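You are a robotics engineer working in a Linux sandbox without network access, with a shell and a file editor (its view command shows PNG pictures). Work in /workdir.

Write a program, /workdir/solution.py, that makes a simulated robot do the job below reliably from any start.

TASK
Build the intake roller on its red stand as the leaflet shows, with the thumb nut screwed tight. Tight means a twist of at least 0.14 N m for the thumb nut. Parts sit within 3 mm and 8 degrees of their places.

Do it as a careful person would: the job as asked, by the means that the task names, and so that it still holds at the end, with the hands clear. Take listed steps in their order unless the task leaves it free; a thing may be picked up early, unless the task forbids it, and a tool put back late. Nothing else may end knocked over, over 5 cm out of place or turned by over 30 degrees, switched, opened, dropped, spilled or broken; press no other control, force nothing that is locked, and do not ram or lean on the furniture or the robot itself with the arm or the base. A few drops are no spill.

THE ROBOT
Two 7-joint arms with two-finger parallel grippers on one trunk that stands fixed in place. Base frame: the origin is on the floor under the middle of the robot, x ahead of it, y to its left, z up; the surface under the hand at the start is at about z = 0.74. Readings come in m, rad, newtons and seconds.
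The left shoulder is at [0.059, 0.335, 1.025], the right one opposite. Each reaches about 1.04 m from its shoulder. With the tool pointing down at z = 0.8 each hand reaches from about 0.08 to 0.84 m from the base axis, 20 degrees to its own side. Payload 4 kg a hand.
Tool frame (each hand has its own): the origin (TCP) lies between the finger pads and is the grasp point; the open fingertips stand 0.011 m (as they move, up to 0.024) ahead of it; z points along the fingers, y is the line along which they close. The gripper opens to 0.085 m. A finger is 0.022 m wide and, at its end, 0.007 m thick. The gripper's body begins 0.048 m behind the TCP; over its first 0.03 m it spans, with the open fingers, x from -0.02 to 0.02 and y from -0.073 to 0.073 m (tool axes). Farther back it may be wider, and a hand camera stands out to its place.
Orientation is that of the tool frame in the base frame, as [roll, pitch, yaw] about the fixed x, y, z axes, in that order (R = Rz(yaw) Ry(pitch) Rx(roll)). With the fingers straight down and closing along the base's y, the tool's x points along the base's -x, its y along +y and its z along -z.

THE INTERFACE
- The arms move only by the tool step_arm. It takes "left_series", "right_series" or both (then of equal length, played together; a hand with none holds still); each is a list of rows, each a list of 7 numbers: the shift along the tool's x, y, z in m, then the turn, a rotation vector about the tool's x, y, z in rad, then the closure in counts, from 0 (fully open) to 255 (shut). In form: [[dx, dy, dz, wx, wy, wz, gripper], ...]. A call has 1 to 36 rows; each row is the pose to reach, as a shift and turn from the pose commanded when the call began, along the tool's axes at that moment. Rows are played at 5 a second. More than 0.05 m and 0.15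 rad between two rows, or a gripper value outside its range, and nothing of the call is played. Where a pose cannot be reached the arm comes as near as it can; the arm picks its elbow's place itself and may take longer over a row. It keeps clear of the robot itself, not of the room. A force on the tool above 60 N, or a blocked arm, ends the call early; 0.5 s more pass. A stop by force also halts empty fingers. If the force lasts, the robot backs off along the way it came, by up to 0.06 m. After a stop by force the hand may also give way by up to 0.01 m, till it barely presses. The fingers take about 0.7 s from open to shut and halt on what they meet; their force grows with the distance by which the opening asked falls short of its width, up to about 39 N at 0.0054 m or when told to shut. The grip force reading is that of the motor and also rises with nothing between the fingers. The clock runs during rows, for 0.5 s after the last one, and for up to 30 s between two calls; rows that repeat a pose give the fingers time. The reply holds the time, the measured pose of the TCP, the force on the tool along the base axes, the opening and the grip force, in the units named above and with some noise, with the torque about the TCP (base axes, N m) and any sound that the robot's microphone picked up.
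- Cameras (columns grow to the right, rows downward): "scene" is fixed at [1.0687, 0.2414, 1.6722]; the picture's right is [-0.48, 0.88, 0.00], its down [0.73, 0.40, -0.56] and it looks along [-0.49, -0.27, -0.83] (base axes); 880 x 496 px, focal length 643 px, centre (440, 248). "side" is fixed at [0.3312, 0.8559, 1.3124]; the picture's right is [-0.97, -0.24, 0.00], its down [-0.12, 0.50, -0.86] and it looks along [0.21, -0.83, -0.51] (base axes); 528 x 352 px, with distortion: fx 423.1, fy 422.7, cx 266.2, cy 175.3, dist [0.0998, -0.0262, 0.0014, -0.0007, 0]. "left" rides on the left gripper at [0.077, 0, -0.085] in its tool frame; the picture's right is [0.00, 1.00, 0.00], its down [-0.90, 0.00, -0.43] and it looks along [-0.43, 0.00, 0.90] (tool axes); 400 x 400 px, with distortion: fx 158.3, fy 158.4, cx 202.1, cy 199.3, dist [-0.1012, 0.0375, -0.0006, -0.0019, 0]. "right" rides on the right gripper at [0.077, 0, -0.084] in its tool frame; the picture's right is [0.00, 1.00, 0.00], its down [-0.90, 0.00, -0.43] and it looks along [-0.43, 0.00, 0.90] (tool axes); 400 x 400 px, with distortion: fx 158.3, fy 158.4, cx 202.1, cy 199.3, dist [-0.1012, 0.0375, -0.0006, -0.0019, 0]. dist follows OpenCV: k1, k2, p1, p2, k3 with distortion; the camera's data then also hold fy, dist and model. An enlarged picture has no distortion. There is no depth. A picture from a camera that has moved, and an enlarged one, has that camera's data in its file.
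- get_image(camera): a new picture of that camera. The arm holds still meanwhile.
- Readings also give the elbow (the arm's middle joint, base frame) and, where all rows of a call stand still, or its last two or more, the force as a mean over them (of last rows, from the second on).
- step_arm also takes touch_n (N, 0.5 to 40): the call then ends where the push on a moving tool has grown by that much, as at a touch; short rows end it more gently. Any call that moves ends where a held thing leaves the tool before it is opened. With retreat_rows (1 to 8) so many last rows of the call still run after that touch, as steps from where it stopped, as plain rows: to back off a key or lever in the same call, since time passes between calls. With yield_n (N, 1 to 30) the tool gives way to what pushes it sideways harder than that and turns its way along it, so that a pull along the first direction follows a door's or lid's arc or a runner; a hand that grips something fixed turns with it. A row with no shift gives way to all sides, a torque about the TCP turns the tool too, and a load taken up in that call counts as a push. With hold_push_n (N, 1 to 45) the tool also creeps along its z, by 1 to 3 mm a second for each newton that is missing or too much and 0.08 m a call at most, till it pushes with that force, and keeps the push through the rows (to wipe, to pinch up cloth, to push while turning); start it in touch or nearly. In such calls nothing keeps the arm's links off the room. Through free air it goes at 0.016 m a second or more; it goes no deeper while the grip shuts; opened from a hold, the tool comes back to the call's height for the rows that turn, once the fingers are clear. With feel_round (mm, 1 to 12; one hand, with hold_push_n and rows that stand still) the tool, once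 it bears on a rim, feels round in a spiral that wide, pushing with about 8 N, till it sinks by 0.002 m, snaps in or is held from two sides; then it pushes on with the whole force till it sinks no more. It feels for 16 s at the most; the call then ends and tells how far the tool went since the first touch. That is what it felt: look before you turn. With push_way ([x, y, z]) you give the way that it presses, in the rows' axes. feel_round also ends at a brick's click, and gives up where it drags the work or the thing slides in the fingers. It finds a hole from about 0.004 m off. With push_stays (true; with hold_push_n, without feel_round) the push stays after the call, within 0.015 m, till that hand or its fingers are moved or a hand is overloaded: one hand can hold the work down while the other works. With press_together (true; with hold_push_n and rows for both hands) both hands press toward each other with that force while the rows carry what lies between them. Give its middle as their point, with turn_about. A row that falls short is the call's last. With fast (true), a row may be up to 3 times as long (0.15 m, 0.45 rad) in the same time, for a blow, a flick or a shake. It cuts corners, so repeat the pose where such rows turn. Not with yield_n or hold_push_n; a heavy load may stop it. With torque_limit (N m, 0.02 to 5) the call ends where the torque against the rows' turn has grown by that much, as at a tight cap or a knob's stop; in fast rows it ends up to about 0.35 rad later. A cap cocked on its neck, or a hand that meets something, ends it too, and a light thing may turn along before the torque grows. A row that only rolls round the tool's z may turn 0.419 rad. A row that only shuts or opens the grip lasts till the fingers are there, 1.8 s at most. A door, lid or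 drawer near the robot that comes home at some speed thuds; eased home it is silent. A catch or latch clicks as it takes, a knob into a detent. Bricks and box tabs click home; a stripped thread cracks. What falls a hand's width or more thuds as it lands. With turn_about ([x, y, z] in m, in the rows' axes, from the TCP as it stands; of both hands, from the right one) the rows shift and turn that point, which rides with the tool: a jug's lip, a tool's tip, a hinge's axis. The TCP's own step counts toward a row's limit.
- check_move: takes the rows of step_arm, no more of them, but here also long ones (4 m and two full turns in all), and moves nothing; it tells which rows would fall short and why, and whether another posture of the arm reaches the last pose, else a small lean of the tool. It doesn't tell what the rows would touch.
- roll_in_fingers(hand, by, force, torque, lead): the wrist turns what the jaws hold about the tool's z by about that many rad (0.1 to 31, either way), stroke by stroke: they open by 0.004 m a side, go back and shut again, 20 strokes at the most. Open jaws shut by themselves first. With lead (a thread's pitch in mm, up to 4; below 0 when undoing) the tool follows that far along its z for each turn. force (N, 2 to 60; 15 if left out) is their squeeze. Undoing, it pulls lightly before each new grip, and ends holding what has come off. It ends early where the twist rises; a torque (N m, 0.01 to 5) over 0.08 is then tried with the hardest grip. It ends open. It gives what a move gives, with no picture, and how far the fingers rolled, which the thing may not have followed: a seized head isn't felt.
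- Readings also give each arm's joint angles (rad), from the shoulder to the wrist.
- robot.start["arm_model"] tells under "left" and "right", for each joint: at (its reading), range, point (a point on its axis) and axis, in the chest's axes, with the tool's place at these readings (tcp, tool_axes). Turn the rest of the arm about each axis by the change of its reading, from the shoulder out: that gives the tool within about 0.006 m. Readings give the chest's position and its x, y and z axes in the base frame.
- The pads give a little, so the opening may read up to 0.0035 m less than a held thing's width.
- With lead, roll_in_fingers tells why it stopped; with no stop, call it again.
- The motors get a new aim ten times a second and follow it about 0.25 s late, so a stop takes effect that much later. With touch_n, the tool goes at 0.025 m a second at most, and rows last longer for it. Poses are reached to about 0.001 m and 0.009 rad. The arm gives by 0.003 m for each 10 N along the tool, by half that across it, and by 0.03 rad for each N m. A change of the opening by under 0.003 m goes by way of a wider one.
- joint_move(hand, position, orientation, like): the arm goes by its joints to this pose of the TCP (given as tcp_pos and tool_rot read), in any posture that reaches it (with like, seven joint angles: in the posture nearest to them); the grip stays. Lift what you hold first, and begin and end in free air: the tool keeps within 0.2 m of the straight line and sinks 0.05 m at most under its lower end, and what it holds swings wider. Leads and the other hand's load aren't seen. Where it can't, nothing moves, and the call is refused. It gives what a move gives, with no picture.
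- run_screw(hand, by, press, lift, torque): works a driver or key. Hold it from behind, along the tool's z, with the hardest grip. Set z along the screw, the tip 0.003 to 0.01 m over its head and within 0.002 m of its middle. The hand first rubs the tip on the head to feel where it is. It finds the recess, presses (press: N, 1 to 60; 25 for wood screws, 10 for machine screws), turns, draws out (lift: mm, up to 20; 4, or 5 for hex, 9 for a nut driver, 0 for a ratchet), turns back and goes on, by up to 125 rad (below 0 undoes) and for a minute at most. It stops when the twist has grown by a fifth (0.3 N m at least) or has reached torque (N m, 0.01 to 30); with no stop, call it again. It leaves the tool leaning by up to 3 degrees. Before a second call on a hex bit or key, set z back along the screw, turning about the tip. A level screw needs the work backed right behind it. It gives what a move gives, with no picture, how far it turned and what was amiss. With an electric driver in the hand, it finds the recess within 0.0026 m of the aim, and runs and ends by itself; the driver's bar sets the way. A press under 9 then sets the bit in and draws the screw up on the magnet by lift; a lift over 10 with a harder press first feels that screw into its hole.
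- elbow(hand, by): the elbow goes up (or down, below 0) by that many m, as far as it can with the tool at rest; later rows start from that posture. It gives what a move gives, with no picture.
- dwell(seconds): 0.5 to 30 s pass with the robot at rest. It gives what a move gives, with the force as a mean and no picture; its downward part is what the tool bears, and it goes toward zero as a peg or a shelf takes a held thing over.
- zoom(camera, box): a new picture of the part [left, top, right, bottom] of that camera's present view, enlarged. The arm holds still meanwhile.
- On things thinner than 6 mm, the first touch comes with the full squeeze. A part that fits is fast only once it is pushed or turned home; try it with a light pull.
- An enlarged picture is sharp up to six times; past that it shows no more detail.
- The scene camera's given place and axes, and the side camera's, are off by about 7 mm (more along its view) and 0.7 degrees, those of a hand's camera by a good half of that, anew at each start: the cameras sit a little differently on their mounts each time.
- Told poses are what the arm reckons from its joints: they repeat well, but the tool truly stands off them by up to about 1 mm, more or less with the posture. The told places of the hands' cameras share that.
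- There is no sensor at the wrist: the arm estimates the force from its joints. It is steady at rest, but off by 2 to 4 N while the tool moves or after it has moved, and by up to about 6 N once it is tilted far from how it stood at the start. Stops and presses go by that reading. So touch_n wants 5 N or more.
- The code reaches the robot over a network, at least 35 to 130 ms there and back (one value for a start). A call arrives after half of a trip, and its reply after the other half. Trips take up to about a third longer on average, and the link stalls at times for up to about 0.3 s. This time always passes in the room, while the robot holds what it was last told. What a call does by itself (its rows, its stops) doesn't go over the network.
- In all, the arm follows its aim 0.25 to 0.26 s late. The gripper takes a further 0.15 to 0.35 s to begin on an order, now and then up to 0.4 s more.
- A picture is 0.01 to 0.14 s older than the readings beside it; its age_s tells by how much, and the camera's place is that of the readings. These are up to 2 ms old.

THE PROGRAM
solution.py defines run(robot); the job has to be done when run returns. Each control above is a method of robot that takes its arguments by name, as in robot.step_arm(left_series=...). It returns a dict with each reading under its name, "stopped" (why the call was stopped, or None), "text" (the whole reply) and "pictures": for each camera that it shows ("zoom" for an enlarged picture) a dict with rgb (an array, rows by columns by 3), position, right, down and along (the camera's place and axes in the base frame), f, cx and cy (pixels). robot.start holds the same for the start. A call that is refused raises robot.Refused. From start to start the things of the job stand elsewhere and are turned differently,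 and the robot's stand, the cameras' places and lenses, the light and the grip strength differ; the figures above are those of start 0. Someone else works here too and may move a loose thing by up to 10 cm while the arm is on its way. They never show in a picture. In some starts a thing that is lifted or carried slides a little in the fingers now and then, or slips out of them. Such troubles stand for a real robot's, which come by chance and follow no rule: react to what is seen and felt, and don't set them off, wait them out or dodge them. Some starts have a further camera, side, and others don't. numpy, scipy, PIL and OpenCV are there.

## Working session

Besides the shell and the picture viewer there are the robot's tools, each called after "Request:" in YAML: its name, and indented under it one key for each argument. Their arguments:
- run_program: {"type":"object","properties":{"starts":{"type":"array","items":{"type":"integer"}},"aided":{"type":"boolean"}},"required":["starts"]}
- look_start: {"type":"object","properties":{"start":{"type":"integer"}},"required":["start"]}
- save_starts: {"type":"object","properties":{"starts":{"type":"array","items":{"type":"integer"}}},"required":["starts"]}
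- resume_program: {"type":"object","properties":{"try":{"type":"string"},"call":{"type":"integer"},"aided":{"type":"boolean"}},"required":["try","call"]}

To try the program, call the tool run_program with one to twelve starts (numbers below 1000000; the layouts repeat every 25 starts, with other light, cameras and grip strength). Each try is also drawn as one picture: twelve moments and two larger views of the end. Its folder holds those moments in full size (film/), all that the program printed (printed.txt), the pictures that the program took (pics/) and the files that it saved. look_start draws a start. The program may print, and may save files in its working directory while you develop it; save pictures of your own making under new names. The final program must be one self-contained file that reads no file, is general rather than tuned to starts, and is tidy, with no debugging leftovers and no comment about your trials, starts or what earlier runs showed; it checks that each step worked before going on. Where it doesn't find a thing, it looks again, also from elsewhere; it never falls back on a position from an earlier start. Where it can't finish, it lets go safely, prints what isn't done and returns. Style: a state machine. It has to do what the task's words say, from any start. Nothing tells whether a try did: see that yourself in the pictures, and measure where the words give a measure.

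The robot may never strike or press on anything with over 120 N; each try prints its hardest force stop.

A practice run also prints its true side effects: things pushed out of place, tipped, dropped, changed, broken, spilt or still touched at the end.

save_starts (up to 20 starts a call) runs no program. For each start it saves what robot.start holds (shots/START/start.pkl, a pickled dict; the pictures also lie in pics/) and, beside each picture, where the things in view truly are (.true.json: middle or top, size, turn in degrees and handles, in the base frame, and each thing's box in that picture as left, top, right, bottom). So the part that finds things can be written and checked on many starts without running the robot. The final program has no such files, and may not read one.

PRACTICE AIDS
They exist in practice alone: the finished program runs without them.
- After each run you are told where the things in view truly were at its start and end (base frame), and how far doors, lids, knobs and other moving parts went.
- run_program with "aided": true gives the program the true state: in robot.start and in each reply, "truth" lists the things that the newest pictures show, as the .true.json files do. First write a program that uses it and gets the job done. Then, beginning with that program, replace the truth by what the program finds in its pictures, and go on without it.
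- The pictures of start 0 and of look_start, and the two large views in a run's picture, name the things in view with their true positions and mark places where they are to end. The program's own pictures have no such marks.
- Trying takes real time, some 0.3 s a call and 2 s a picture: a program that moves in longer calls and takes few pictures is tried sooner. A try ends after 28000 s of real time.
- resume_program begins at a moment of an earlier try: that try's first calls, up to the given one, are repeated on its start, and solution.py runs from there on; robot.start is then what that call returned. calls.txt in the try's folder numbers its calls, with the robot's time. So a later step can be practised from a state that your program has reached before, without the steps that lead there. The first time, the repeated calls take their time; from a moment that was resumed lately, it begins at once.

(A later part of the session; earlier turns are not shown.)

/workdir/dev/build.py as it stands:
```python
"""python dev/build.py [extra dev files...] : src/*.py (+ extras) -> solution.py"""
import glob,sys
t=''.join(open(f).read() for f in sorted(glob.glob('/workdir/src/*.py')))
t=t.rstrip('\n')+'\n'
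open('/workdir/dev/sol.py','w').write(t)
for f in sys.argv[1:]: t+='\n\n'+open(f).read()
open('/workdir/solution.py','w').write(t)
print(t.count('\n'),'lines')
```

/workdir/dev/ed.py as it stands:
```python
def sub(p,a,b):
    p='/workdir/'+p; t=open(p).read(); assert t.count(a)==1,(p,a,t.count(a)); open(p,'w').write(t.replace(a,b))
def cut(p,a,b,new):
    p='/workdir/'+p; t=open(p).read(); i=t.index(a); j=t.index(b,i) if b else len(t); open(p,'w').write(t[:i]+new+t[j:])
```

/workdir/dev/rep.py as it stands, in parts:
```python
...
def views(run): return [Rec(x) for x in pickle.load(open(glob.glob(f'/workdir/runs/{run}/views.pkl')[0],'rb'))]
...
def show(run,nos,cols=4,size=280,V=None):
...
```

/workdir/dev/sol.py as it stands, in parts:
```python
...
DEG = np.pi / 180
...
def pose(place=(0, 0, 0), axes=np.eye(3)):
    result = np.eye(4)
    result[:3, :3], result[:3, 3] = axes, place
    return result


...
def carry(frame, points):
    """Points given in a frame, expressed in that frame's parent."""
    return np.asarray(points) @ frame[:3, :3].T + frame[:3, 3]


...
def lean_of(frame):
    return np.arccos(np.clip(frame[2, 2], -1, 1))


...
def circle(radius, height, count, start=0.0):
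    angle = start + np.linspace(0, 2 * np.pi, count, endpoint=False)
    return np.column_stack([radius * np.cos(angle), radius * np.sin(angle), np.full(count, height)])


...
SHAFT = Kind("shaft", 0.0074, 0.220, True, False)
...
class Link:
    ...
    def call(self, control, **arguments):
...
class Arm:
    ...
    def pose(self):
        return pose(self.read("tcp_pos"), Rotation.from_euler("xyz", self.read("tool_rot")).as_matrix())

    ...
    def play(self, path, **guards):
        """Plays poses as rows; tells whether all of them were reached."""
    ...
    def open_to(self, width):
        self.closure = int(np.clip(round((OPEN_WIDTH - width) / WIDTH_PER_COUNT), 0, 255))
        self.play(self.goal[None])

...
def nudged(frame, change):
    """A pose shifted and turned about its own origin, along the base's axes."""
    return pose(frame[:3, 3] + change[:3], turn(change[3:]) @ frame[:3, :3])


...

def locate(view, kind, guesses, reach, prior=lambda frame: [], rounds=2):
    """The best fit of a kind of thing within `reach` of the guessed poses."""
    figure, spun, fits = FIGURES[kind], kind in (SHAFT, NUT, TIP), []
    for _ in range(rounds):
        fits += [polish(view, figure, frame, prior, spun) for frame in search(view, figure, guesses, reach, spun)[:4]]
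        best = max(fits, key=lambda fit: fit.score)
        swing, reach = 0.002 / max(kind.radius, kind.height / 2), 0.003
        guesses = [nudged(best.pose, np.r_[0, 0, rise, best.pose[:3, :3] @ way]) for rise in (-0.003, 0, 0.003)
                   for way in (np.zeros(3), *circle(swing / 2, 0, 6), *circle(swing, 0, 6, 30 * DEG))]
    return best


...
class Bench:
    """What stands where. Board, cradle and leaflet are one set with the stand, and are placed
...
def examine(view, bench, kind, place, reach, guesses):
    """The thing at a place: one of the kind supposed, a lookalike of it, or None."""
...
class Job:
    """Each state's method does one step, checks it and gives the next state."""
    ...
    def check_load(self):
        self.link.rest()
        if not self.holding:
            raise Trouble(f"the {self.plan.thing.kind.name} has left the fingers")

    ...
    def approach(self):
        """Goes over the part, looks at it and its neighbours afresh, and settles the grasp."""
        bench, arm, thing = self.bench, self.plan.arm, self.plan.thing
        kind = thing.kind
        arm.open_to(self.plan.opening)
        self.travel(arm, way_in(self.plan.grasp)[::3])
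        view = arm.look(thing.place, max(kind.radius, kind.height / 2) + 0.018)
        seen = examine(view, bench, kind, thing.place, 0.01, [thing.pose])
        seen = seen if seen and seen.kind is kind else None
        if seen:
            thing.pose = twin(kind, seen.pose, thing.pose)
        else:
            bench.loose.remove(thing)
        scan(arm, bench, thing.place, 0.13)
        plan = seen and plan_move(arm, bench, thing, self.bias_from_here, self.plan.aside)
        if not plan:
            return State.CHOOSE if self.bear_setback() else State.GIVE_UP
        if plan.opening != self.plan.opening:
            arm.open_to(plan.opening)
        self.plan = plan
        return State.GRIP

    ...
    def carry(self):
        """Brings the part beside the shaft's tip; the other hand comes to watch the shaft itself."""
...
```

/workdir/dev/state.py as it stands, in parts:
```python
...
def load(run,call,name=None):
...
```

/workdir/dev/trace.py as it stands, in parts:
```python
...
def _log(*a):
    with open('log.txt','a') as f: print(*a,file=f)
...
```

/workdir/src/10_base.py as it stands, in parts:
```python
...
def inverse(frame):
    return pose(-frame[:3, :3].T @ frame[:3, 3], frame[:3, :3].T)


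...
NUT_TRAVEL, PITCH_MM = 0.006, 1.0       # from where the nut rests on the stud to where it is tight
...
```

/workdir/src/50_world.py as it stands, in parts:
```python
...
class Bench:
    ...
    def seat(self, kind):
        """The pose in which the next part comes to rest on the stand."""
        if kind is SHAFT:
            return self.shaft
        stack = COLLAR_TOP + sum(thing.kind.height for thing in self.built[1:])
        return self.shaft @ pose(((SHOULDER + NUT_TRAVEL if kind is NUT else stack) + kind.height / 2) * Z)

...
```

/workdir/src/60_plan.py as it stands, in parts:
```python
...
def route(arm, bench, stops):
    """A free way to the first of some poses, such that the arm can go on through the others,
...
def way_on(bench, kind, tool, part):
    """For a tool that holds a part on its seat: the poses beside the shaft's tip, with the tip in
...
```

```bash
cd /workdir && cat > dev/drop.py <<'E'
# ---- development: the shaft is let fall once on its way
STOP_AT=1
_dropped={}
_carry0=Job.carry
def _carry(self):
    arm=self.plan.arm; kind=arm.load.kind; seat=self.plan.seat
    if _dropped.get(kind,0)<1:
        _dropped[kind]=_dropped.get(kind,0)+1
        rng=np.random.default_rng(int(abs(self.bench.hub[:3,3].sum())*1e7)+len(_dropped)+_dropped[kind])
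        path=route(arm,self.bench,way_on(self.bench,kind,seat@inverse(arm.load.pose),seat))
        n=int(rng.integers(3,len(path)))
        _log('DROP at row',n,'of',len(path))
        if n: arm.play(path[:n])
        arm.open_to(kind.width+0.02); self.link.call('dwell',seconds=1); arm.open_to(0)
        self.check_load()
    return _carry0(self)
Job.carry=_carry
E
python dev/build.py dev/trace.py dev/drop.py
```

```text
1878 lines
```

Request:
run_program:
  starts: [4,16,20,2,3,14,15,17]

```text
start 4: the program ran to its end; ended at 210 s after 131 calls; force stops 0; side effects: none; picture: runs/023_start4/film.png
truly, at the start (base frame, m): roller shaft middle [0.74, 0.02, 0.767], turned 0.0 degrees; ball bearing middle [0.654, 0.126, 0.753], turned -132.0 degrees; toothed pulley middle [0.699, -0.325, 0.758], turned -117.0 degrees; roller wheel middle [0.56, 0.25, 0.759], turned -44.0 degrees; short spacer middle [0.515, 0.097, 0.755], turned -50.0 degrees; roller wheel middle [0.562, -0.351, 0.755], turned -164.0 degrees; long spacer middle [0.751, 0.169, 0.764], turned -125.0 degrees; roller wheel middle [0.686, 0.254, 0.759], turned 105.0 degrees; short spacer middle [0.648, 0.418, 0.746], turned -53.0 degrees; roller wheel middle [0.692, -0.137, 0.759], turned 171.0 degrees; ball bearing middle [0.737, -0.245, 0.753], turned -158.0 degrees; thumb nut middle [0.451, -0.324, 0.75], turned 39.0 degrees; roller stand middle [0.605, 0.02, 0.764], turned -90.0 degrees; roller board middle [0.635, 0.02, 0.753], turned -90.0 degrees
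truly, at the end (base frame, m): roller shaft middle [0.605, 0.02, 0.867], turned -30.0 degrees; ball bearing middle [0.654, 0.126, 0.753], turned -132.0 degrees; toothed pulley middle [0.699, -0.325, 0.758], turned -117.0 degrees; roller wheel middle [0.56, 0.25, 0.759], turned -44.0 degrees; short spacer middle [0.515, 0.097, 0.755], turned -50.0 degrees; roller wheel middle [0.562, -0.351, 0.755], turned -164.0 degrees; long spacer middle [0.751, 0.169, 0.764], turned -125.0 degrees; roller wheel middle [0.686, 0.254, 0.759], turned 105.0 degrees; short spacer middle [0.648, 0.418, 0.746], turned -53.0 degrees; roller wheel middle [0.692, -0.137, 0.759], turned 171.0 degrees; ball bearing middle [0.737, -0.245, 0.753], turned -158.0 degrees; thumb nut middle [0.451, -0.324, 0.75], turned 39.0 degrees; roller stand middle [0.605, 0.02, 0.764], turned -90.0 degrees; roller board middle [0.635, 0.02, 0.753], turned -90.0 degrees; leaflet middle [0.895, 0.02, 0.873], turned -90.0 degrees

start 16: the program ran to its end; ended at 334 s after 216 calls; force stops 0; side effects: none; picture: runs/023_start16/film.png
truly, at the start (base frame, m): roller shaft middle [0.74, -0.03, 0.767], turned 0.0 degrees; ball bearing middle [0.647, 0.309, 0.753], turned 70.0 degrees; toothed pulley middle [0.661, -0.257, 0.758], turned 151.0 degrees; roller wheel middle [0.648, 0.117, 0.759], turned 92.0 degrees; short spacer middle [0.728, -0.334, 0.755], turned 63.0 degrees; roller wheel middle [0.47, -0.07, 0.755], turned -112.0 degrees; long spacer middle [0.625, 0.187, 0.764], turned -56.0 degrees; roller wheel middle [0.69, 0.244, 0.759], turned 13.0 degrees; short spacer middle [0.571, 0.056, 0.755], turned 7.0 degrees; roller wheel middle [0.623, -0.398, 0.755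], turned 138.0 degrees; ball bearing middle [0.784, -0.301, 0.752], turned -91.0 degrees; thumb nut middle [0.698, -0.123, 0.759], turned -16.0 degrees; roller stand middle [0.605, -0.03, 0.764], turned -90.0 degrees; roller board middle [0.635, -0.03, 0.753], turned -90.0 degrees
truly, at the end (base frame, m): roller shaft middle [0.605, -0.03, 0.867], turned 90.0 degrees; ball bearing middle [0.647, 0.309, 0.753], turned 70.0 degrees; toothed pulley middle [0.661, -0.257, 0.758], turned 151.0 degrees; roller wheel middle [0.648, 0.117, 0.759], turned 92.0 degrees; short spacer middle [0.728, -0.334, 0.755], turned 63.0 degrees; roller wheel middle [0.47, -0.07, 0.755], turned -112.0 degrees; long spacer middle [0.625, 0.187, 0.764], turned -56.0 degrees; roller wheel middle [0.69, 0.244, 0.759], turned 13.0 degrees; short spacer middle [0.571, 0.056, 0.755], turned 7.0 degrees; roller wheel middle [0.623, -0.398, 0.755], turned 138.0 degrees; ball bearing middle [0.784, -0.301, 0.752], turned -91.0 degrees; thumb nut middle [0.698, -0.123, 0.759], turned -16.0 degrees; roller stand middle [0.605, -0.03, 0.764], turned -90.0 degrees; roller board middle [0.635, -0.03, 0.753], turned -90.0 degrees; leaflet middle [0.897, -0.027, 0.873], turned -91.0 degrees
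CARRY: the shaft has left the fingers

start 20: the program ran to its end; ended at 319 s after 202 calls; force stops 0; side effects: none; picture: runs/023_start20/film.png
truly, at the start (base frame, m): roller shaft middle [0.79, 0.07, 0.767], turned 0.0 degrees; ball bearing middle [0.721, 0.278, 0.753], turned -4.0 degrees; toothed pulley middle [0.838, -0.185, 0.756], turned -11.0 degrees; roller wheel middle [0.487, 0.154, 0.75], turned -13.0 degrees; short spacer middle [0.674, -0.288, 0.751], turned 146.0 degrees; roller wheel middle [0.76, -0.266, 0.759], turned -52.0 degrees; long spacer middle [0.502, 0.069, 0.755], turned -68.0 degrees; roller wheel middle [0.691, 0.409, 0.759], turned 47.0 degrees; short spacer middle [0.781, 0.403, 0.755], turned -140.0 degrees; roller wheel middle [0.735, -0.133, 0.759], turned -67.0 degrees; ball bearing middle [0.557, 0.065, 0.753], turned -126.0 degrees; thumb nut middle [0.569, -0.259, 0.759], turned -57.0 degrees; roller stand middle [0.655, 0.07, 0.764], turned -90.0 degrees; roller board middle [0.685, 0.07, 0.753], turned -90.0 degrees
truly, at the end (base frame, m): roller shaft middle [0.655, 0.07, 0.867], turned -31.0 degrees; ball bearing middle [0.721, 0.278, 0.753], turned -4.0 degrees; toothed pulley middle [0.838, -0.185, 0.756], turned -11.0 degrees; roller wheel middle [0.487, 0.154, 0.75], turned -13.0 degrees; short spacer middle [0.674, -0.288, 0.751], turned 146.0 degrees; roller wheel middle [0.76, -0.266, 0.759], turned -52.0 degrees; long spacer middle [0.502, 0.069, 0.755], turned -68.0 degrees; roller wheel middle [0.691, 0.409, 0.759], turned 47.0 degrees; short spacer middle [0.781, 0.403, 0.755], turned -140.0 degrees; roller wheel middle [0.735, -0.133, 0.759], turned -67.0 degrees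; ball bearing middle [0.557, 0.065, 0.753], turned -126.0 degrees; thumb nut middle [0.569, -0.259, 0.759], turned -57.0 degrees; roller stand middle [0.655, 0.07, 0.764], turned -90.0 degrees; roller board middle [0.685, 0.07, 0.753], turned -90.0 degrees; leaflet middle [0.945, 0.07, 0.873], turned -90.0 degrees
CARRY: the shaft has left the fingers

start 2: the program ran to its end; ended at 296 s after 203 calls; force stops 0; side effects: none; picture: runs/023_start2/film.png
truly, at the start (base frame, m): roller shaft middle [0.74, 0.07, 0.767], turned 0.0 degrees; ball bearing middle [0.787, 0.335, 0.751], turned -25.0 degrees; toothed pulley middle [0.524, -0.355, 0.749], turned -4.0 degrees; roller wheel middle [0.634, 0.476, 0.75], turned 4.0 degrees; short spacer middle [0.419, 0.039, 0.746], turned -80.0 degrees; roller wheel middle [0.658, -0.285, 0.758], turned -129.0 degrees; long spacer middle [0.473, 0.028, 0.755], turned -140.0 degrees; roller wheel middle [0.637, 0.39, 0.759], turned 2.0 degrees; short spacer middle [0.772, 0.232, 0.755], turned -11.0 degrees; roller wheel middle [0.662, -0.037, 0.759], turned 160.0 degrees; ball bearing middle [0.574, 0.177, 0.753], turned -11.0 degrees; thumb nut middle [0.72, -0.191, 0.759], turned -16.0 degrees; roller stand middle [0.605, 0.07, 0.764], turned -90.0 degrees; roller board middle [0.635, 0.07, 0.753], turned -90.0 degrees
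truly, at the end (base frame, m): roller shaft middle [0.605, 0.07, 0.867], turned -91.0 degrees; ball bearing middle [0.787, 0.335, 0.751], turned -25.0 degrees; toothed pulley middle [0.524, -0.355, 0.749], turned -4.0 degrees; roller wheel middle [0.634, 0.476, 0.75], turned 4.0 degrees; short spacer middle [0.419, 0.039, 0.746], turned -80.0 degrees; roller wheel middle [0.658, -0.285, 0.758], turned -129.0 degrees; long spacer middle [0.473, 0.028, 0.755], turned -140.0 degrees; roller wheel middle [0.637, 0.39, 0.759], turned 2.0 degrees; short spacer middle [0.772, 0.232, 0.755], turned -11.0 degrees; roller wheel middle [0.662, -0.037, 0.759], turned 160.0 degrees; ball bearing middle [0.574, 0.177, 0.753], turned -11.0 degrees; thumb nut middle [0.72, -0.191, 0.759], turned -16.0 degrees; roller stand middle [0.605, 0.07, 0.764], turned -90.0 degrees; roller board middle [0.635, 0.07, 0.753], turned -90.0 degrees; leaflet middle [0.895, 0.07, 0.873], turned -90.0 degrees
CARRY: the shaft has left the fingers

start 3: the program ran to its end; ended at 497 s after 316 calls; force stops 0; side effects: none; picture: runs/023_start3/film.png
truly, at the start (base frame, m): roller shaft middle [0.74, -0.08, 0.767], turned 0.0 degrees; ball bearing middle [0.738, 0.254, 0.753], turned 100.0 degrees; toothed pulley middle [0.549, -0.481, 0.749], turned -142.0 degrees; roller wheel middle [0.763, 0.198, 0.759], turned 90.0 degrees; short spacer middle [0.659, -0.373, 0.755], turned -66.0 degrees; roller wheel middle [0.671, -0.454, 0.755], turned 16.0 degrees; long spacer middle [0.628, 0.112, 0.764], turned 6.0 degrees; roller wheel middle [0.663, 0.042, 0.759], turned 176.0 degrees; short spacer middle [0.491, -0.043, 0.755], turned -98.0 degrees; roller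 wheel middle [0.669, -0.285, 0.759], turned -42.0 degrees; ball bearing middle [0.697, -0.16, 0.753], turned -10.0 degrees; thumb nut middle [0.643, -0.195, 0.759], turned 65.0 degrees; roller stand middle [0.605, -0.08, 0.764], turned -90.0 degrees; roller board middle [0.635, -0.08, 0.753], turned -90.0 degrees
truly, at the end (base frame, m): roller shaft middle [0.605, -0.08, 0.867], turned 30.0 degrees; ball bearing middle [0.738, 0.254, 0.753], turned 100.0 degrees; toothed pulley middle [0.549, -0.481, 0.749], turned -142.0 degrees; roller wheel middle [0.763, 0.198, 0.759], turned 90.0 degrees; short spacer middle [0.659, -0.373, 0.755], turned -66.0 degrees; roller wheel middle [0.671, -0.454, 0.755], turned 16.0 degrees; long spacer middle [0.628, 0.112, 0.764], turned 6.0 degrees; roller wheel middle [0.663, 0.042, 0.759], turned 176.0 degrees; short spacer middle [0.491, -0.043, 0.755], turned -98.0 degrees; roller wheel middle [0.669, -0.285, 0.759], turned -42.0 degrees; ball bearing middle [0.697, -0.16, 0.753], turned -10.0 degrees; thumb nut middle [0.643, -0.195, 0.759], turned 65.0 degrees; roller stand middle [0.605, -0.08, 0.764], turned -90.0 degrees; roller board middle [0.635, -0.08, 0.753], turned -90.0 degrees; leaflet middle [0.896, -0.08, 0.873], turned -90.0 degrees
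CARRY: the shaft has left the fingers

start 14: the program ran to its end; ended at 325 s after 207 calls; force stops 0; side effects: none; picture: runs/023_start14/film.png
truly, at the start (base frame, m): roller shaft middle [0.74, -0.03, 0.767], turned 0.0 degrees; ball bearing middle [0.503, -0.072, 0.753], turned -27.0 degrees; toothed pulley middle [0.484, -0.436, 0.749], turned 58.0 degrees; roller wheel middle [0.497, 0.02, 0.759], turned -137.0 degrees; short spacer middle [0.747, -0.233, 0.755], turned 177.0 degrees; roller wheel middle [0.6, -0.435, 0.75], turned -32.0 degrees; long spacer middle [0.808, 0.266, 0.751], turned 97.0 degrees; roller wheel middle [0.643, 0.302, 0.759], turned -65.0 degrees; short spacer middle [0.686, 0.067, 0.755], turned -157.0 degrees; roller wheel middle [0.737, -0.41, 0.75], turned -67.0 degrees; ball bearing middle [0.74, -0.289, 0.753], turned -141.0 degrees; thumb nut middle [0.595, -0.347, 0.759], turned 66.0 degrees; roller stand middle [0.605, -0.03, 0.764], turned -90.0 degrees; roller board middle [0.635, -0.03, 0.753], turned -90.0 degrees
truly, at the end (base frame, m): roller shaft middle [0.605, -0.03, 0.867], turned -30.0 degrees; ball bearing middle [0.503, -0.072, 0.753], turned -27.0 degrees; toothed pulley middle [0.484, -0.436, 0.749], turned 58.0 degrees; roller wheel middle [0.497, 0.02, 0.759], turned -137.0 degrees; short spacer middle [0.747, -0.233, 0.755], turned 177.0 degrees; roller wheel middle [0.6, -0.435, 0.75], turned -32.0 degrees; long spacer middle [0.808, 0.266, 0.751], turned 97.0 degrees; roller wheel middle [0.643, 0.302, 0.759], turned -65.0 degrees; short spacer middle [0.686, 0.067, 0.755], turned -157.0 degrees; roller wheel middle [0.737, -0.41, 0.75], turned -67.0 degrees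; ball bearing middle [0.74, -0.289, 0.753], turned -141.0 degrees; thumb nut middle [0.595, -0.347, 0.759], turned 66.0 degrees; roller stand middle [0.605, -0.03, 0.764], turned -90.0 degrees; roller board middle [0.635, -0.03, 0.753], turned -90.0 degrees; leaflet middle [0.895, -0.03, 0.873], turned -90.0 degrees
CARRY: the shaft has left the fingers

start 15: the program ran to its end; ended at 311 s after 209 calls; force stops 0; side effects: none; picture: runs/023_start15/film.png
truly, at the start (base frame, m): roller shaft middle [0.74, -0.03, 0.767], turned 0.0 degrees; ball bearing middle [0.723, 0.166, 0.753], turned -78.0 degrees; toothed pulley middle [0.577, -0.442, 0.749], turned -68.0 degrees; roller wheel middle [0.658, 0.171, 0.759], turned 9.0 degrees; short spacer middle [0.469, 0.007, 0.751], turned 91.0 degrees; roller wheel middle [0.73, -0.203, 0.759], turned 167.0 degrees; long spacer middle [0.514, 0.077, 0.764], turned 0.0 degrees; roller wheel middle [0.73, 0.286, 0.759], turned -155.0 degrees; short spacer middle [0.65, 0.372, 0.746], turned -104.0 degrees; roller wheel middle [0.754, -0.417, 0.75], turned 49.0 degrees; ball bearing middle [0.666, -0.235, 0.753], turned -143.0 degrees; thumb nut middle [0.469, -0.045, 0.752], turned 95.0 degrees; roller stand middle [0.605, -0.03, 0.764], turned -90.0 degrees; roller board middle [0.635, -0.03, 0.753], turned -90.0 degrees
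truly, at the end (base frame, m): roller shaft middle [0.605, -0.03, 0.867], turned -29.0 degrees; ball bearing middle [0.723, 0.166, 0.753], turned -78.0 degrees; toothed pulley middle [0.577, -0.442, 0.749], turned -68.0 degrees; roller wheel middle [0.658, 0.171, 0.759], turned 9.0 degrees; short spacer middle [0.469, 0.007, 0.751], turned 91.0 degrees; roller wheel middle [0.73, -0.203, 0.759], turned 167.0 degrees; long spacer middle [0.514, 0.077, 0.764], turned 0.0 degrees; roller wheel middle [0.73, 0.286, 0.759], turned -155.0 degrees; short spacer middle [0.65, 0.372, 0.746], turned -104.0 degrees; roller wheel middle [0.754, -0.417, 0.75], turned 49.0 degrees; ball bearing middle [0.666, -0.235, 0.753], turned -143.0 degrees; thumb nut middle [0.469, -0.045, 0.752], turned 95.0 degrees; roller stand middle [0.605, -0.03, 0.764], turned -90.0 degrees; roller board middle [0.635, -0.03, 0.753], turned -90.0 degrees; leaflet middle [0.895, -0.03, 0.873], turned -90.0 degrees
CARRY: the shaft has left the fingers

start 17: the program ran to its end; ended at 312 s after 201 calls; force stops 0; side effects: none; picture: runs/023_start17/film.png
truly, at the start (base frame, m): roller shaft middle [0.74, -0.03, 0.767], turned 0.0 degrees; ball bearing middle [0.485, -0.022, 0.751], turned 131.0 degrees; toothed pulley middle [0.654, -0.365, 0.758], turned -83.0 degrees; roller wheel middle [0.645, 0.392, 0.75], turned 41.0 degrees; short spacer middle [0.696, -0.168, 0.755], turned 48.0 degrees; roller wheel middle [0.546, -0.37, 0.759], turned -37.0 degrees; long spacer middle [0.497, -0.079, 0.764], turned 58.0 degrees; roller wheel middle [0.753, 0.291, 0.759], turned 142.0 degrees; short spacer middle [0.766, 0.178, 0.755], turned -47.0 degrees; roller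 wheel middle [0.741, -0.252, 0.759], turned 151.0 degrees; ball bearing middle [0.696, -0.068, 0.753], turned 86.0 degrees; thumb nut middle [0.648, -0.253, 0.759], turned 107.0 degrees; roller stand middle [0.605, -0.03, 0.764], turned -90.0 degrees; roller board middle [0.635, -0.03, 0.753], turned -90.0 degrees; leaflet middle [0.899, -0.009, 0.873], turned -90.0 degrees
truly, at the end (base frame, m): roller shaft middle [0.605, -0.03, 0.867], turned 93.0 degrees; ball bearing middle [0.485, -0.022, 0.751], turned 131.0 degrees; toothed pulley middle [0.654, -0.365, 0.758], turned -83.0 degrees; roller wheel middle [0.645, 0.392, 0.75], turned 41.0 degrees; short spacer middle [0.696, -0.168, 0.755], turned 48.0 degrees; roller wheel middle [0.546, -0.37, 0.759], turned -37.0 degrees; long spacer middle [0.497, -0.079, 0.764], turned 58.0 degrees; roller wheel middle [0.753, 0.291, 0.759], turned 142.0 degrees; short spacer middle [0.766, 0.178, 0.755], turned -47.0 degrees; roller wheel middle [0.741, -0.252, 0.759], turned 151.0 degrees; ball bearing middle [0.699, -0.069, 0.753], turned 85.0 degrees; thumb nut middle [0.648, -0.253, 0.759], turned 107.0 degrees; roller stand middle [0.605, -0.03, 0.764], turned -90.0 degrees; roller board middle [0.635, -0.03, 0.753], turned -90.0 degrees; leaflet middle [0.899, -0.009, 0.873], turned -90.0 degrees
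CARRY: the shaft has left the fingers
```

```bash
cd /workdir; for s in 4 3 16 20 2 14 15 17; do echo == $s; grep -E "^(APPROACH|SET_ASIDE|TROUBLE|DROP|  loose|REGRIP|OFFER|  sight_load|  sight_on)" runs/023_start$s/log.txt | python -c "
import sys,re
for l in sys.stdin:
    if l.startswith('  loose'): print('  loose',[x for x in eval(l[8:]) if x[0] in('shaft',)])
    else: print(re.sub(r'real \d+ ','',l.strip())[:120])
"; done; grep -A8 DROP runs/023_start4/log.txt | cut -c1-150
```

```text
== 4
  loose [('shaft', '[740.,20.,767.]', 90)]
APPROACH shaft call 99 left cost 2.0 tilt 90 head -90>-90 open 29
DROP at row 17 of 18
sight_load None
OFFER shaft call 117
sight_load [0.,-0.6,-9.8] [-0.1,-0.,0.]
OFFER shaft call 123
sight_on_shaft [0.2,-0.3,-0.3] [-0.3,0.1,1.7] touch 2.5
== 3
  loose [('shaft', '[739.,-80.,767.]', 90)]
APPROACH shaft call 110 right cost 2.2 tilt 78 head -90>90 open 21
DROP at row 24 of 41
  loose [('shaft', '[702.,-66.,768.]', 99)]
APPROACH shaft call 195 right cost 2.0 tilt 78 head -18>90 open 21
  loose [('shaft', '[705.,-71.,761.]', 94)]
APPROACH shaft call 274 right cost 4.7 tilt 90 head -17>90 open 21
APPROACH shaft call 283 right cost 1.5 tilt 78 head 157>90 open 29
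APPROACH shaft call 293 right cost 6.4 tilt 90 head -19>75 open 29
sight_load [0.1,1.9,-3.1] [-0.5,-0.,-1.4]
OFFER shaft call 307
sight_on_shaft [0.1,0.5,0.2] [0.3,0.1,-0.4] touch 0.3
== 16
  loose [('shaft', '[739.,-30.,767.]', 90)]
APPROACH shaft call 105 left cost 2.2 tilt 78 head -91>-90 open 21
DROP at row 3 of 18
  loose [('shaft', '[739.,-39.,767.]', 90)]
APPROACH shaft call 193 left cost 2.2 tilt 78 head -90>-90 open 21
sight_load [0.1,-1.2,-0.6] [0.5,-0.,-0.4]
OFFER shaft call 207
sight_on_shaft [0.2,-0.4,-0.7] [-0.2,0.,2.2] touch 0.0
== 20
  loose [('shaft', '[789.,70.,767.]', 90)]
APPROACH shaft call 103 left cost 2.1 tilt 78 head -90>-90 open 21
DROP at row 6 of 18
  loose [('shaft', '[748.,51.,759.]', 92)]
APPROACH shaft call 177 left cost 6.7 tilt 90 head -98>-105 open 29
sight_load [0.2,0.5,0.7] [-0.2,-0.,-9.1]
OFFER shaft call 193
sight_on_shaft [0.1,-0.4,-0.4] [-0.2,0.2,-2.1] touch 0.0
== 2
  loose [('shaft', '[740.,69.,767.]', 90)]
APPROACH shaft call 98 left cost 2.1 tilt 78 head -90>-90 open 21
DROP at row 6 of 18
  loose [('shaft', '[701.,52.,759.]', 92)]
APPROACH shaft call 179 left cost 5.7 tilt 90 head -95>-105 open 29
sight_load [0.2,0.3,-2.8] [-0.2,0.,6.9]
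OFFER shaft call 194
sight_on_shaft [-0.1,-0.5,0.5] [-0.2,0.1,-1.] touch 0.4
== 14
  loose [('shaft', '[739.,-30.,767.]', 90)]
APPROACH shaft call 102 left cost 2.2 tilt 78 head -90>-90 open 21
DROP at row 9 of 18
  loose [('shaft', '[690.,-80.,759.]', 92)]
APPROACH shaft call 179 right cost 5.6 tilt 78 head -101>60 open 29
sight_load [0.5,0.7,-0.7] [-0.2,0.3,28.4]
OFFER shaft call 198
sight_on_shaft [0.4,0.5,-1.5] [0.3,-0.2,-0.5] touch 1.0
== 15
  loose [('shaft', '[739.,-29.,767.]', 90)]
APPROACH shaft call 109 left cost 2.2 tilt 90 head -90>-90 open 29
DROP at row 9 of 18
  loose [('shaft', '[688.,-80.,759.]', 92)]
APPROACH shaft call 183 right cost 5.6 tilt 78 head -101>60 open 29
sight_load [-0.3,-0.7,-2.2] [-0.2,0.1,10.9]
OFFER shaft call 200
sight_on_shaft [1.1,0.1,-1.4] [0.2,-0.3,1.8] touch 0.0
== 17
  loose [('shaft', '[739.,-30.,767.]', 90)]
APPROACH shaft call 103 left cost 2.2 tilt 78 head -90>-90 open 21
DROP at row 9 of 18
  loose [('shaft', '[673.,-72.,758.]', 92)]
APPROACH shaft call 175 right cost 6.5 tilt 90 head -101>60 open 29
sight_load [-0.,-0.1,-3.4] [1.8,-1.4,12.4]
OFFER shaft call 192
sight_on_shaft [0.2,0.2,-0.8] [0.2,0.,3.4] touch 0.0
DROP at row 17 of 18
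  #109 step_ l 17 t 178.8 [605.5,38.4,927.2] F [-2.,-4.,3.] w 12.8 q [-0.61,1.81,-1.57,1.42,0.2,0.75,1.62]  
  #110 step_ l 1 t 179.9 [605.4,38.4,927.] F [-2.,-4.,3.] w 32.8 q [-0.61,1.8,-1.57,1.42,0.2,0.75,1.62]  
  #112 step_ l 1 t 182.7 [605.3,38.4,926.9] F [-2.,-3.,3.] w 12.8 q [-0.61,1.8,-1.57,1.42,0.2,0.75,1.62]  
CARRY shaft real 308 call 113 
  #114 step_ l 1 t 184.6 [604.2,39.8,925.8] F [-2.,-4.,32.] w 12.8 q [-0.61,1.84,-1.58,1.42,0.19,0.77,1.65]  
  #115 step_ r 12 t 188.7 [476.6,18.,866.6] F [-3.,1.,-1.] w 85.3 q [0.67,0.85,-0.66,2.05,-1.31,-1.28,0.55]  
ALIGN shaft real 314 call 115 
  fit v61 stand e 0.69 c 1.00 s 39 [602.8,20.,781.2] lean 0.0
```

```bash
cd /workdir && awk '/DROP at/{p=1} p' runs/023_start3/log.txt | grep -E "^[A-Z]|shaft e 0.[5-9]" | cut -c1-130; python - <<'E'
import sys; sys.path.insert(0,'/workdir/dev')
from rep import *
V=views('023_start3')
n=[i for i,x in enumerate(V) if x['call']>150 and x['fits'] and x['fits'][0][0]=='shaft' and (x['fits'][0][2]>0.55 or x['state']=='approach')]
print(n)
for i in n: V[i]['fits']=V[i]['fits'][:1]
show('023_start3',n[:9],3,400,V)
E
```

```text
DROP at row 24 of 41
RECOVER shaft real 374 call 125 
SURVEY shaft real 377 call 127 
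  fit v86 shaft e 0.73 c 0.66 s 87 [702.7,-67.7,765.6] lean 92.7
  fit v98 shaft e 0.50 c 0.00 s 31 [565.7,-439.6,757.6] lean 86.0
  fit v109 shaft e 0.50 c 0.00 s 30 [576.3,-438.3,753.6] lean 85.0
CHOOSE shaft real 564 call 195 
APPROACH shaft real 569 call 195 right cost 2.0 tilt 78 head -18>90 open 21
  fit v132 shaft e 0.64 c 0.22 s 37 [697.5,-58.,765.8] lean 95.4
CHOOSE shaft real 583 call 202 
SURVEY shaft real 587 call 203 
  fit v148 shaft e 0.75 c 0.75 s 88 [704.6,-71.,760.5] lean 93.9
  fit v148 shaft e 0.59 c 0.70 s 56 [696.1,-64.3,768.1] lean 98.9
CHOOSE shaft real 719 call 274 
APPROACH shaft real 724 call 274 right cost 4.7 tilt 90 head -17>90 open 21
  fit v198 shaft e 0.57 c 0.68 s 48 [708.7,-68.5,765.1] lean 88.1
CHOOSE shaft real 738 call 282 
APPROACH shaft real 748 call 283 right cost 1.5 tilt 78 head 157>90 open 29
  fit v201 shaft e 0.61 c 0.00 s 35 [706.6,-61.9,768.2] lean 83.2
  fit v206 shaft e 0.69 c 0.89 s 69 [701.8,-62.7,760.7] lean 95.6
  fit v206 shaft e 0.55 c 0.78 s 43 [697.6,-68.8,768.1] lean 98.9
CHOOSE shaft real 765 call 292 
APPROACH shaft real 772 call 293 right cost 6.4 tilt 90 head -19>75 open 29
  fit v207 shaft e 0.66 c 0.48 s 59 [690.9,-63.1,762.2] lean 98.1
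  fit v207 shaft e 0.70 c 0.44 s 61 [700.,-67.9,768.7] lean 98.4
GRIP shaft real 783 call 298 right cost 2.6 tilt 90 head -21>90 open 29
CARRY shaft real 788 call 302 
ALIGN shaft real 797 call 305 
  fit v209 shaft e 0.68 c 0.38 s 21 [604.7,-77.8,903.8] lean 0.5
OFFER shaft real 800 call 307 
LOWER shaft real 805 call 310 
RELEASE shaft real 806 call 311 
  fit v210 shaft e 0.58 c 0.48 s 19 [605.,-79.4,866.9] lean 0.3
CHOOSE ball bearing real 811 call 316 
END real 811
[132, 148, 196, 198, 199, 201, 206, 207, 210]
```

View /workdir/dev/m1.png

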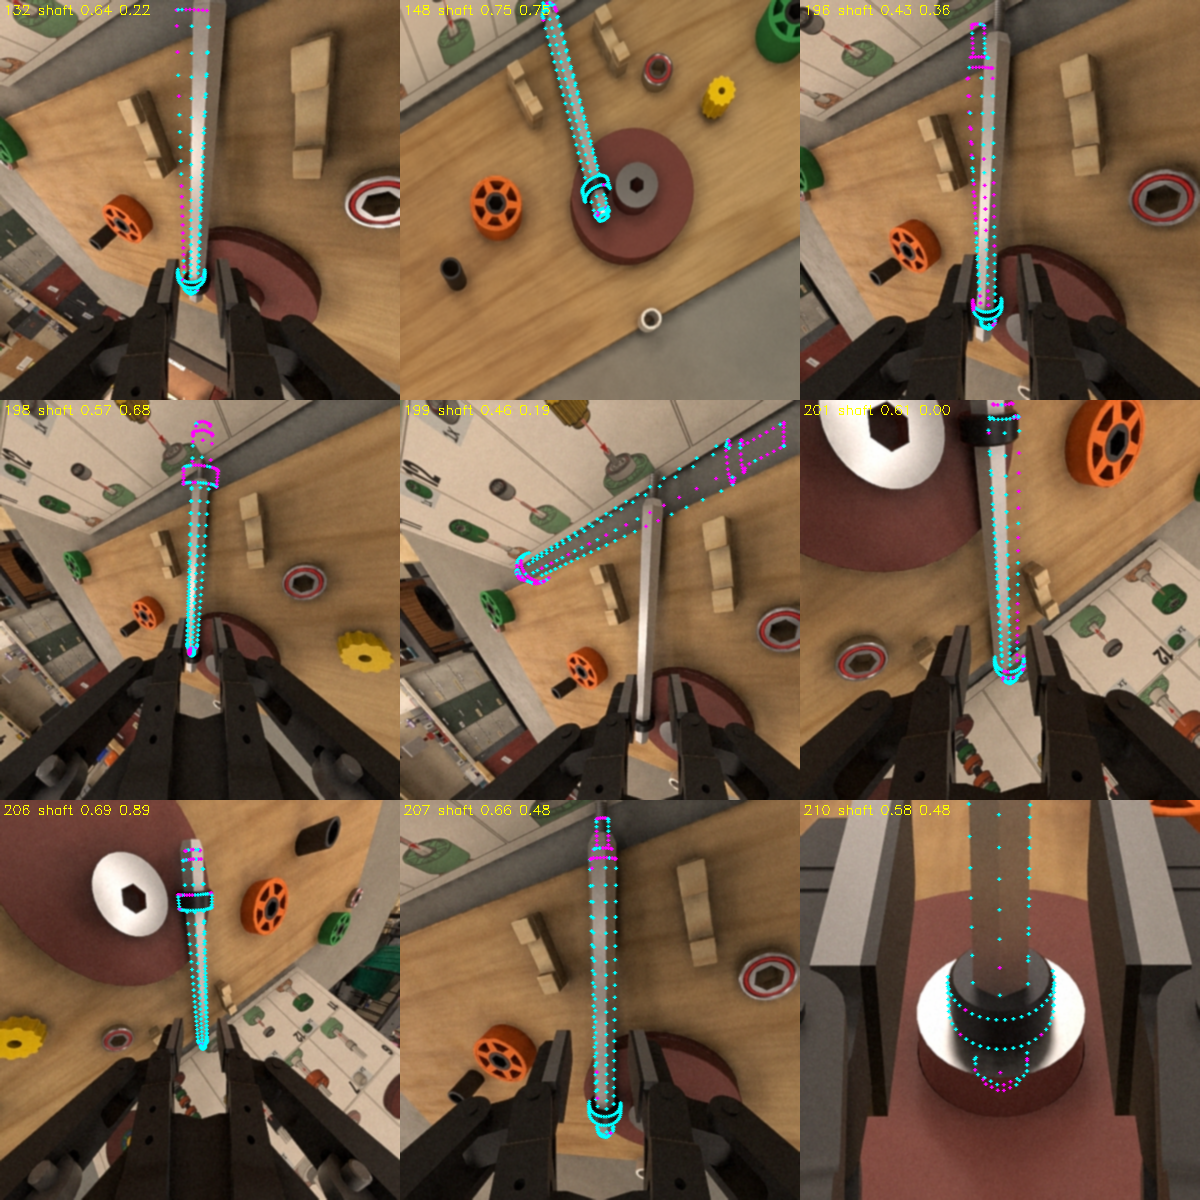

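```bash
cd /workdir && python - <<'E'
import sys; sys.path.insert(0,'dev')
from ed import sub,cut
sub('src/45_fit.py','''def locate(view''','''def swayed(frame, swing):
    """Poses round a given one: a little over and under it, and swung by up to an angle."""
    return [nudged(frame, np.r_[0, 0, rise, frame[:3, :3] @ way]) for rise in (-0.003, 0, 0.003)
            for way in (np.zeros(3), *circle(swing / 2, 0, 6), *circle(swing, 0, 6, 30 * DEG))]


def locate(view''')
sub('src/45_fit.py','''        swing, reach = 0.002 / max(kind.radius, kind.height / 2), 0.003
        guesses = [nudged(best.pose, np.r_[0, 0, rise, best.pose[:3, :3] @ way]) for rise in (-0.003, 0, 0.003)
                   for way in (np.zeros(3), *circle(swing / 2, 0, 6), *circle(swing, 0, 6, 30 * DEG))]
''','''        guesses, reach = swayed(best.pose, 0.002 / max(kind.radius, kind.height / 2)), 0.003
''')
sub('src/70_job.py','''0.01, [thing.pose])''','''0.01, swayed(thing.pose, 3 * DEG))''')
E
cat > /tmp/w/h6.py <<'E'
# shaft fits at the approach: one guess against swayed guesses
import sys; sys.path.insert(0,'/workdir/dev')
from rep import *
import sol
from multiprocessing import Pool
_l=sol.locate; last=[]
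def L(*a,**k): f=_l(*a,**k); last.append(f); return f
sol.locate=L
def one(r):
    r=r.split('/')[-1]; V=views(r)
    for i,x in enumerate(V):
        if x['state']=='approach' and x['fits'] and x['fits'][0][0]=='shaft' and x['half']!=0.2:
            b=Bench(x['hub'],[]); g=x['fits'][0][4]; o=[]
            for G in ([g],swayed(g,3*DEG),swayed(g,5*DEG)):
                del last[:]; th=sol.examine(x['view'],b,SHAFT,x['point'],0.01,G)
                o.append('e%.2f s%3.0f %-22s'%(last[0].edges,last[0].score,'None' if th is None else '%s l%.0f'%((carry(inverse(b.hub),th.place)*1000).round(0).astype(int),lean_of(th.pose)/DEG)))
            print(r,i,*o,flush=True)
Pool(2).map(one,sys.argv[1:],1)
E
python dev/build.py > /dev/null; time python -W ignore /tmp/w/h6.py runs/023_* runs/022_start{4,16,20} runs/021_*
```

```text
023_start14 62 e0.85 s 56 [136  -2 -12] l90      e0.81 s 57 [136   1 -12] l90      e0.86 s 57 [136  -3 -12] l90     
023_start15 69 e0.83 s 76 [136   1 -12] l90      e0.83 s 76 [136   0 -12] l90      e0.83 s 76 [136   0 -12] l90     
023_start14 115 e0.79 s 53 [ 85 -52 -20] l92      e0.78 s 52 [ 86 -52 -20] l92      e0.78 s 52 [ 86 -52 -20] l92     
023_start15 119 e0.78 s 51 [ 84 -51 -20] l92      e0.78 s 51 [ 84 -51 -20] l92      e0.79 s 51 [ 84 -51 -20] l92     
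023_start16 65 e0.84 s 60 [135   1 -12] l90      e0.84 s 61 [135   0 -12] l90      e0.84 s 61 [135   1 -12] l90     
023_start17 63 e0.88 s 61 [135  -1 -12] l90      e0.86 s 63 [135  -1 -12] l90      e0.88 s 62 [135  -1 -12] l90     
023_start16 130 e0.83 s 61 [136  -8 -12] l90      e0.83 s 61 [136  -9 -12] l90      e0.84 s 62 [136  -9 -12] l90     
023_start17 111 e0.76 s 77 [ 67 -45 -20] l92      e0.76 s 78 [ 67 -45 -20] l92      e0.76 s 77 [ 67 -45 -20] l92     
023_start2 59 e0.88 s 60 [135  -3 -12] l90      e0.88 s 60 [135  -2 -12] l90      e0.88 s 60 [135  -2 -12] l90     
023_start20 64 e0.87 s 58 [135  -2 -12] l90      e0.87 s 59 [135  -2 -12] l90      e0.87 s 59 [135  -2 -12] l90     
023_start2 117 e0.80 s 73 [ 97 -21 -20] l92      e0.80 s 75 [ 97 -21 -20] l92      e0.80 s 75 [ 97 -21 -20] l92     
023_start20 115 e0.72 s 62 [ 93 -19 -20] l92      e0.73 s 63 [ 92 -19 -20] l92      e0.73 s 63 [ 92 -19 -20] l92     
023_start3 71 e0.87 s 57 [135  -1 -12] l90      e0.84 s 57 [135   1 -12] l90      e0.87 s 57 [135  -2 -12] l90     
023_start4 59 e0.83 s 76 [135  -1 -12] l90      e0.83 s 77 [135  -2 -12] l90      e0.83 s 76 [135  -2 -12] l90     
023_start3 132 e0.64 s 37 None                   e0.82 s 59 [ 93  14 -10] l99      e0.82 s 59 [ 96  13 -10] l99     
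022_start4 63 e0.79 s 72 [135   3 -12] l90      e0.84 s 79 [135  -1 -12] l90      e0.85 s 79 [135  -2 -12] l90     
023_start3 196 e0.43 s 20 None                   e0.65 s 55 [ 85  16 -10] l99      e0.75 s 67 [ 91  14 -10] l98     
022_start4 171 e0.73 s 70 [ 71 -18 -20] l92      e0.73 s 70 [ 71 -18 -20] l92      e0.73 s 70 [ 71 -17 -20] l92     
023_start3 201 e0.61 s 35 None                   e0.70 s 45 [ 98  12 -10] l85      e0.75 s 47 [96 12 -9] l84        
022_start4 218 e0.76 s 75 [ 70 -18 -20] l92      e0.79 s 81 [ 70 -15 -20] l92      e0.78 s 78 [ 70 -15 -20] l92     
023_start3 207 e0.66 s 59 [ 95  12 -10] l98      e0.74 s 70 [ 96  12 -10] l99      e0.70 s 64 [ 95  12 -10] l99     
022_start4 325 e0.75 s 74 [ 70 -18 -20] l92      e0.74 s 72 [ 70 -18 -20] l92      e0.75 s 75 [ 70 -18 -20] l92     
022_start16 62 e0.85 s 59 [135  -3 -12] l90      e0.82 s 60 [135  -2 -12] l90      e0.82 s 59 [135  -2 -12] l90     
022_start20 65 e0.84 s 65 [135   1 -12] l90      e0.86 s 65 [135  -2 -12] l90      e0.84 s 66 [135   0 -12] l90     
022_start16 125 e0.79 s 80 [ 71 -35 -20] l92      e0.79 s 80 [ 71 -35 -20] l92      e0.79 s 80 [ 71 -35 -20] l92     
022_start20 117 e0.75 s 74 [ 67 -58 -20] l92      e0.75 s 75 [ 67 -58 -20] l92      e0.75 s 75 [ 67 -58 -20] l92     
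022_start16 240 e0.76 s 72 [ 72 -34 -20] l92      e0.79 s 77 [ 72 -32 -20] l92      e0.79 s 76 [ 72 -33 -20] l92     
022_start20 227 e0.75 s 67 [ 66 -56 -20] l92      e0.82 s 81 [ 67 -53 -20] l92      e0.82 s 80 [ 67 -53 -20] l92     
022_start16 242 e0.78 s 80 [ 71 -35 -20] l92      e0.79 s 81 [ 71 -35 -20] l92      e0.78 s 80 [ 71 -35 -20] l92     
021_start2003 73 e0.85 s 54 [136  -1 -12] l90      e0.85 s 55 [136  -4 -12] l90      e0.85 s 54 [136  -3 -12] l90     
021_start2006 63 e0.88 s 60 [135  -2 -12] l90      e0.86 s 62 [135  -2 -12] l90      e0.86 s 63 [135  -2 -12] l90     
021_start2007 67 e0.79 s 71 [135  -1 -12] l90      e0.85 s 81 [135  -1 -12] l90      e0.85 s 80 [135  -1 -12] l90     
021_start2008 68 e0.79 s 72 [135  -1 -12] l90      e0.82 s 78 [135  -2 -12] l90      e0.82 s 78 [135  -2 -12] l90     
021_start2012 66 e0.88 s 59 [135  -1 -12] l90      e0.88 s 60 [135  -1 -12] l90      e0.88 s 60 [135  -1 -12] l90     
021_start2015 64 e0.84 s 77 [135  -2 -12] l90      e0.84 s 77 [135  -2 -12] l90      e0.83 s 76 [135  -2 -12] l90     
021_start2018 72 e0.84 s 57 [136  -1 -12] l90      e0.85 s 61 [136   0 -12] l90      e0.87 s 59 [136  -2 -12] l90     
021_start2019 55 e0.84 s 79 [136   1 -12] l90      e0.84 s 79 [136   2 -12] l90      e0.84 s 79 [136   2 -12] l90     
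021_start2021 76 e0.85 s 79 [135  -1 -12] l90      e0.85 s 79 [135  -1 -12] l90      e0.85 s 79 [135  -1 -12] l90     
021_start2022 84 e0.86 s 60 [135  -1 -12] l90      e0.87 s 60 [135  -2 -12] l90      e0.87 s 60 [135  -1 -12] l90     
021_start2023 80 e0.85 s 82 [135  -1 -12] l90      e0.84 s 83 [135  -2 -12] l90      e0.84 s 83 [135  -2 -12] l90     
021_start2024 73 e0.88 s 57 [136  -4 -12] l90      e0.88 s 56 [136  -4 -12] l90      e0.88 s 57 [136  -4 -12] l90     
real	0m58.965s
user	1m52.245s
sys	0m2.466s
```

```bash
cd /workdir && sed -i 's/swayed(thing.pose, 3 \* DEG)/swayed(thing.pose, 5 * DEG)/' src/70_job.py && grep -A14 "^SCREW" runs/021_start2019/log.txt | sed 's/ q \[[^]]*\]//' | cut -c1-200; tail -14 runs/021_start2019/calls.txt | cut -c1-200; N=$(grep "^SCREW" runs/021_start2019/log.txt | awk '{print $NF}'); cat > dev/tight.py <<E
RESUME=('021_start2019',$N)
_roll0=Job.roll
def _roll(self,arm,most,twist):
    r=_roll0(self,arm,most,twist)
    def t(by,tq):
        rep=self.link.call('roll_in_fingers',hand=arm.side,by=by,force=15,torque=tq,lead=PITCH_MM*np.sign(by)); arm.goal=arm.pose
        print('by',by,'torque',tq,'->',rep['stopped'],[l for l in rep['text'].split('\n') if l.startswith(('fingers','strokes','heard'))])
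    for tq in (0.14,0.17,0.2): t(1.5,tq)
    for tq in (0.1,0.14): t(-1.5,tq)
    for tq in (0.2,0.25,0.3,0.4,0.5,0.7,1.0): t(3,tq)
    return r
Job.roll=_roll
E
python dev/build.py dev/trace.py dev/tight.py; echo $N
```

```text
SCREW  real 1085 call 395 
  #396 step_ r 10 t 627.8 [499.2,-418.8,999.2] F [-0.,-2.,-0.] w 36.7  
  #397 step_ l 1 t 629.2 [499.,419.2,1000.1] F [1.,2.,3.] w 36.7  
  #398 step_ l 12 t 633.0 [604.5,20.2,1013.9] F [-0.,-0.,-0.] w 36.7  
  #399 step_ l 4 t 635.1 [604.1,19.8,999.4] F [1.,2.,-1.] w 36.7  
  #400 roll_ l 0 t 697.1 [604.8,21.1,996.8] F [0.,2.,0.] w 37.2  ['fingers rolled: 14.992', 'strokes: 6']
  #401 roll_ l 0 t 757.9 [604.5,22.1,994.5] F [0.,2.,-1.] w 36.0  ['fingers rolled: 12.915', 'strokes: 5']
  #402 roll_ l 0 t 821.0 [603.6,21.7,992.8] F [2.,2.,0.] w 36.7 the twist at the wrist rose to the torque asked for ['fingers rolled: 9.477', 'strokes: 6']
  #403 step_ l 1 t 821.7 [603.6,21.7,992.8] F [2.,2.,0.] w 36.7  
  #404 step_ l 1 t 822.5 [603.4,21.8,1012.7] F [-1.,1.,-0.] w 36.7  
  fit v125 thumb nut e 0.78 c 1.00 s 36 [605.,20.3,973.3] lean 0.1
  sight_on_shaft [0.2,-0.,0.4] [-0.1,-0.1,0.] touch 6.0
  #407 step_ l 12 t 827.0 [501.1,420.3,999.8] F [0.,1.,-1.] w 36.7  
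  #408 joint l 0 t 829.8 [499.9,420.,999.8] F [0.,3.,-2.] w 36.7  
END real 1479
395 623.6 s zoom
396 627.8 s step_arm
397 629.2 s step_arm
398 633.0 s step_arm
399 635.1 s step_arm
400 697.1 s roll_in_fingers
401 757.9 s roll_in_fingers
402 821.0 s roll_in_fingers
403 821.7 s step_arm
404 822.5 s step_arm
405 823.6 s dwell
406 823.6 s zoom
407 827.0 s step_arm
408 829.8 s joint_move
1877 lines
395
```

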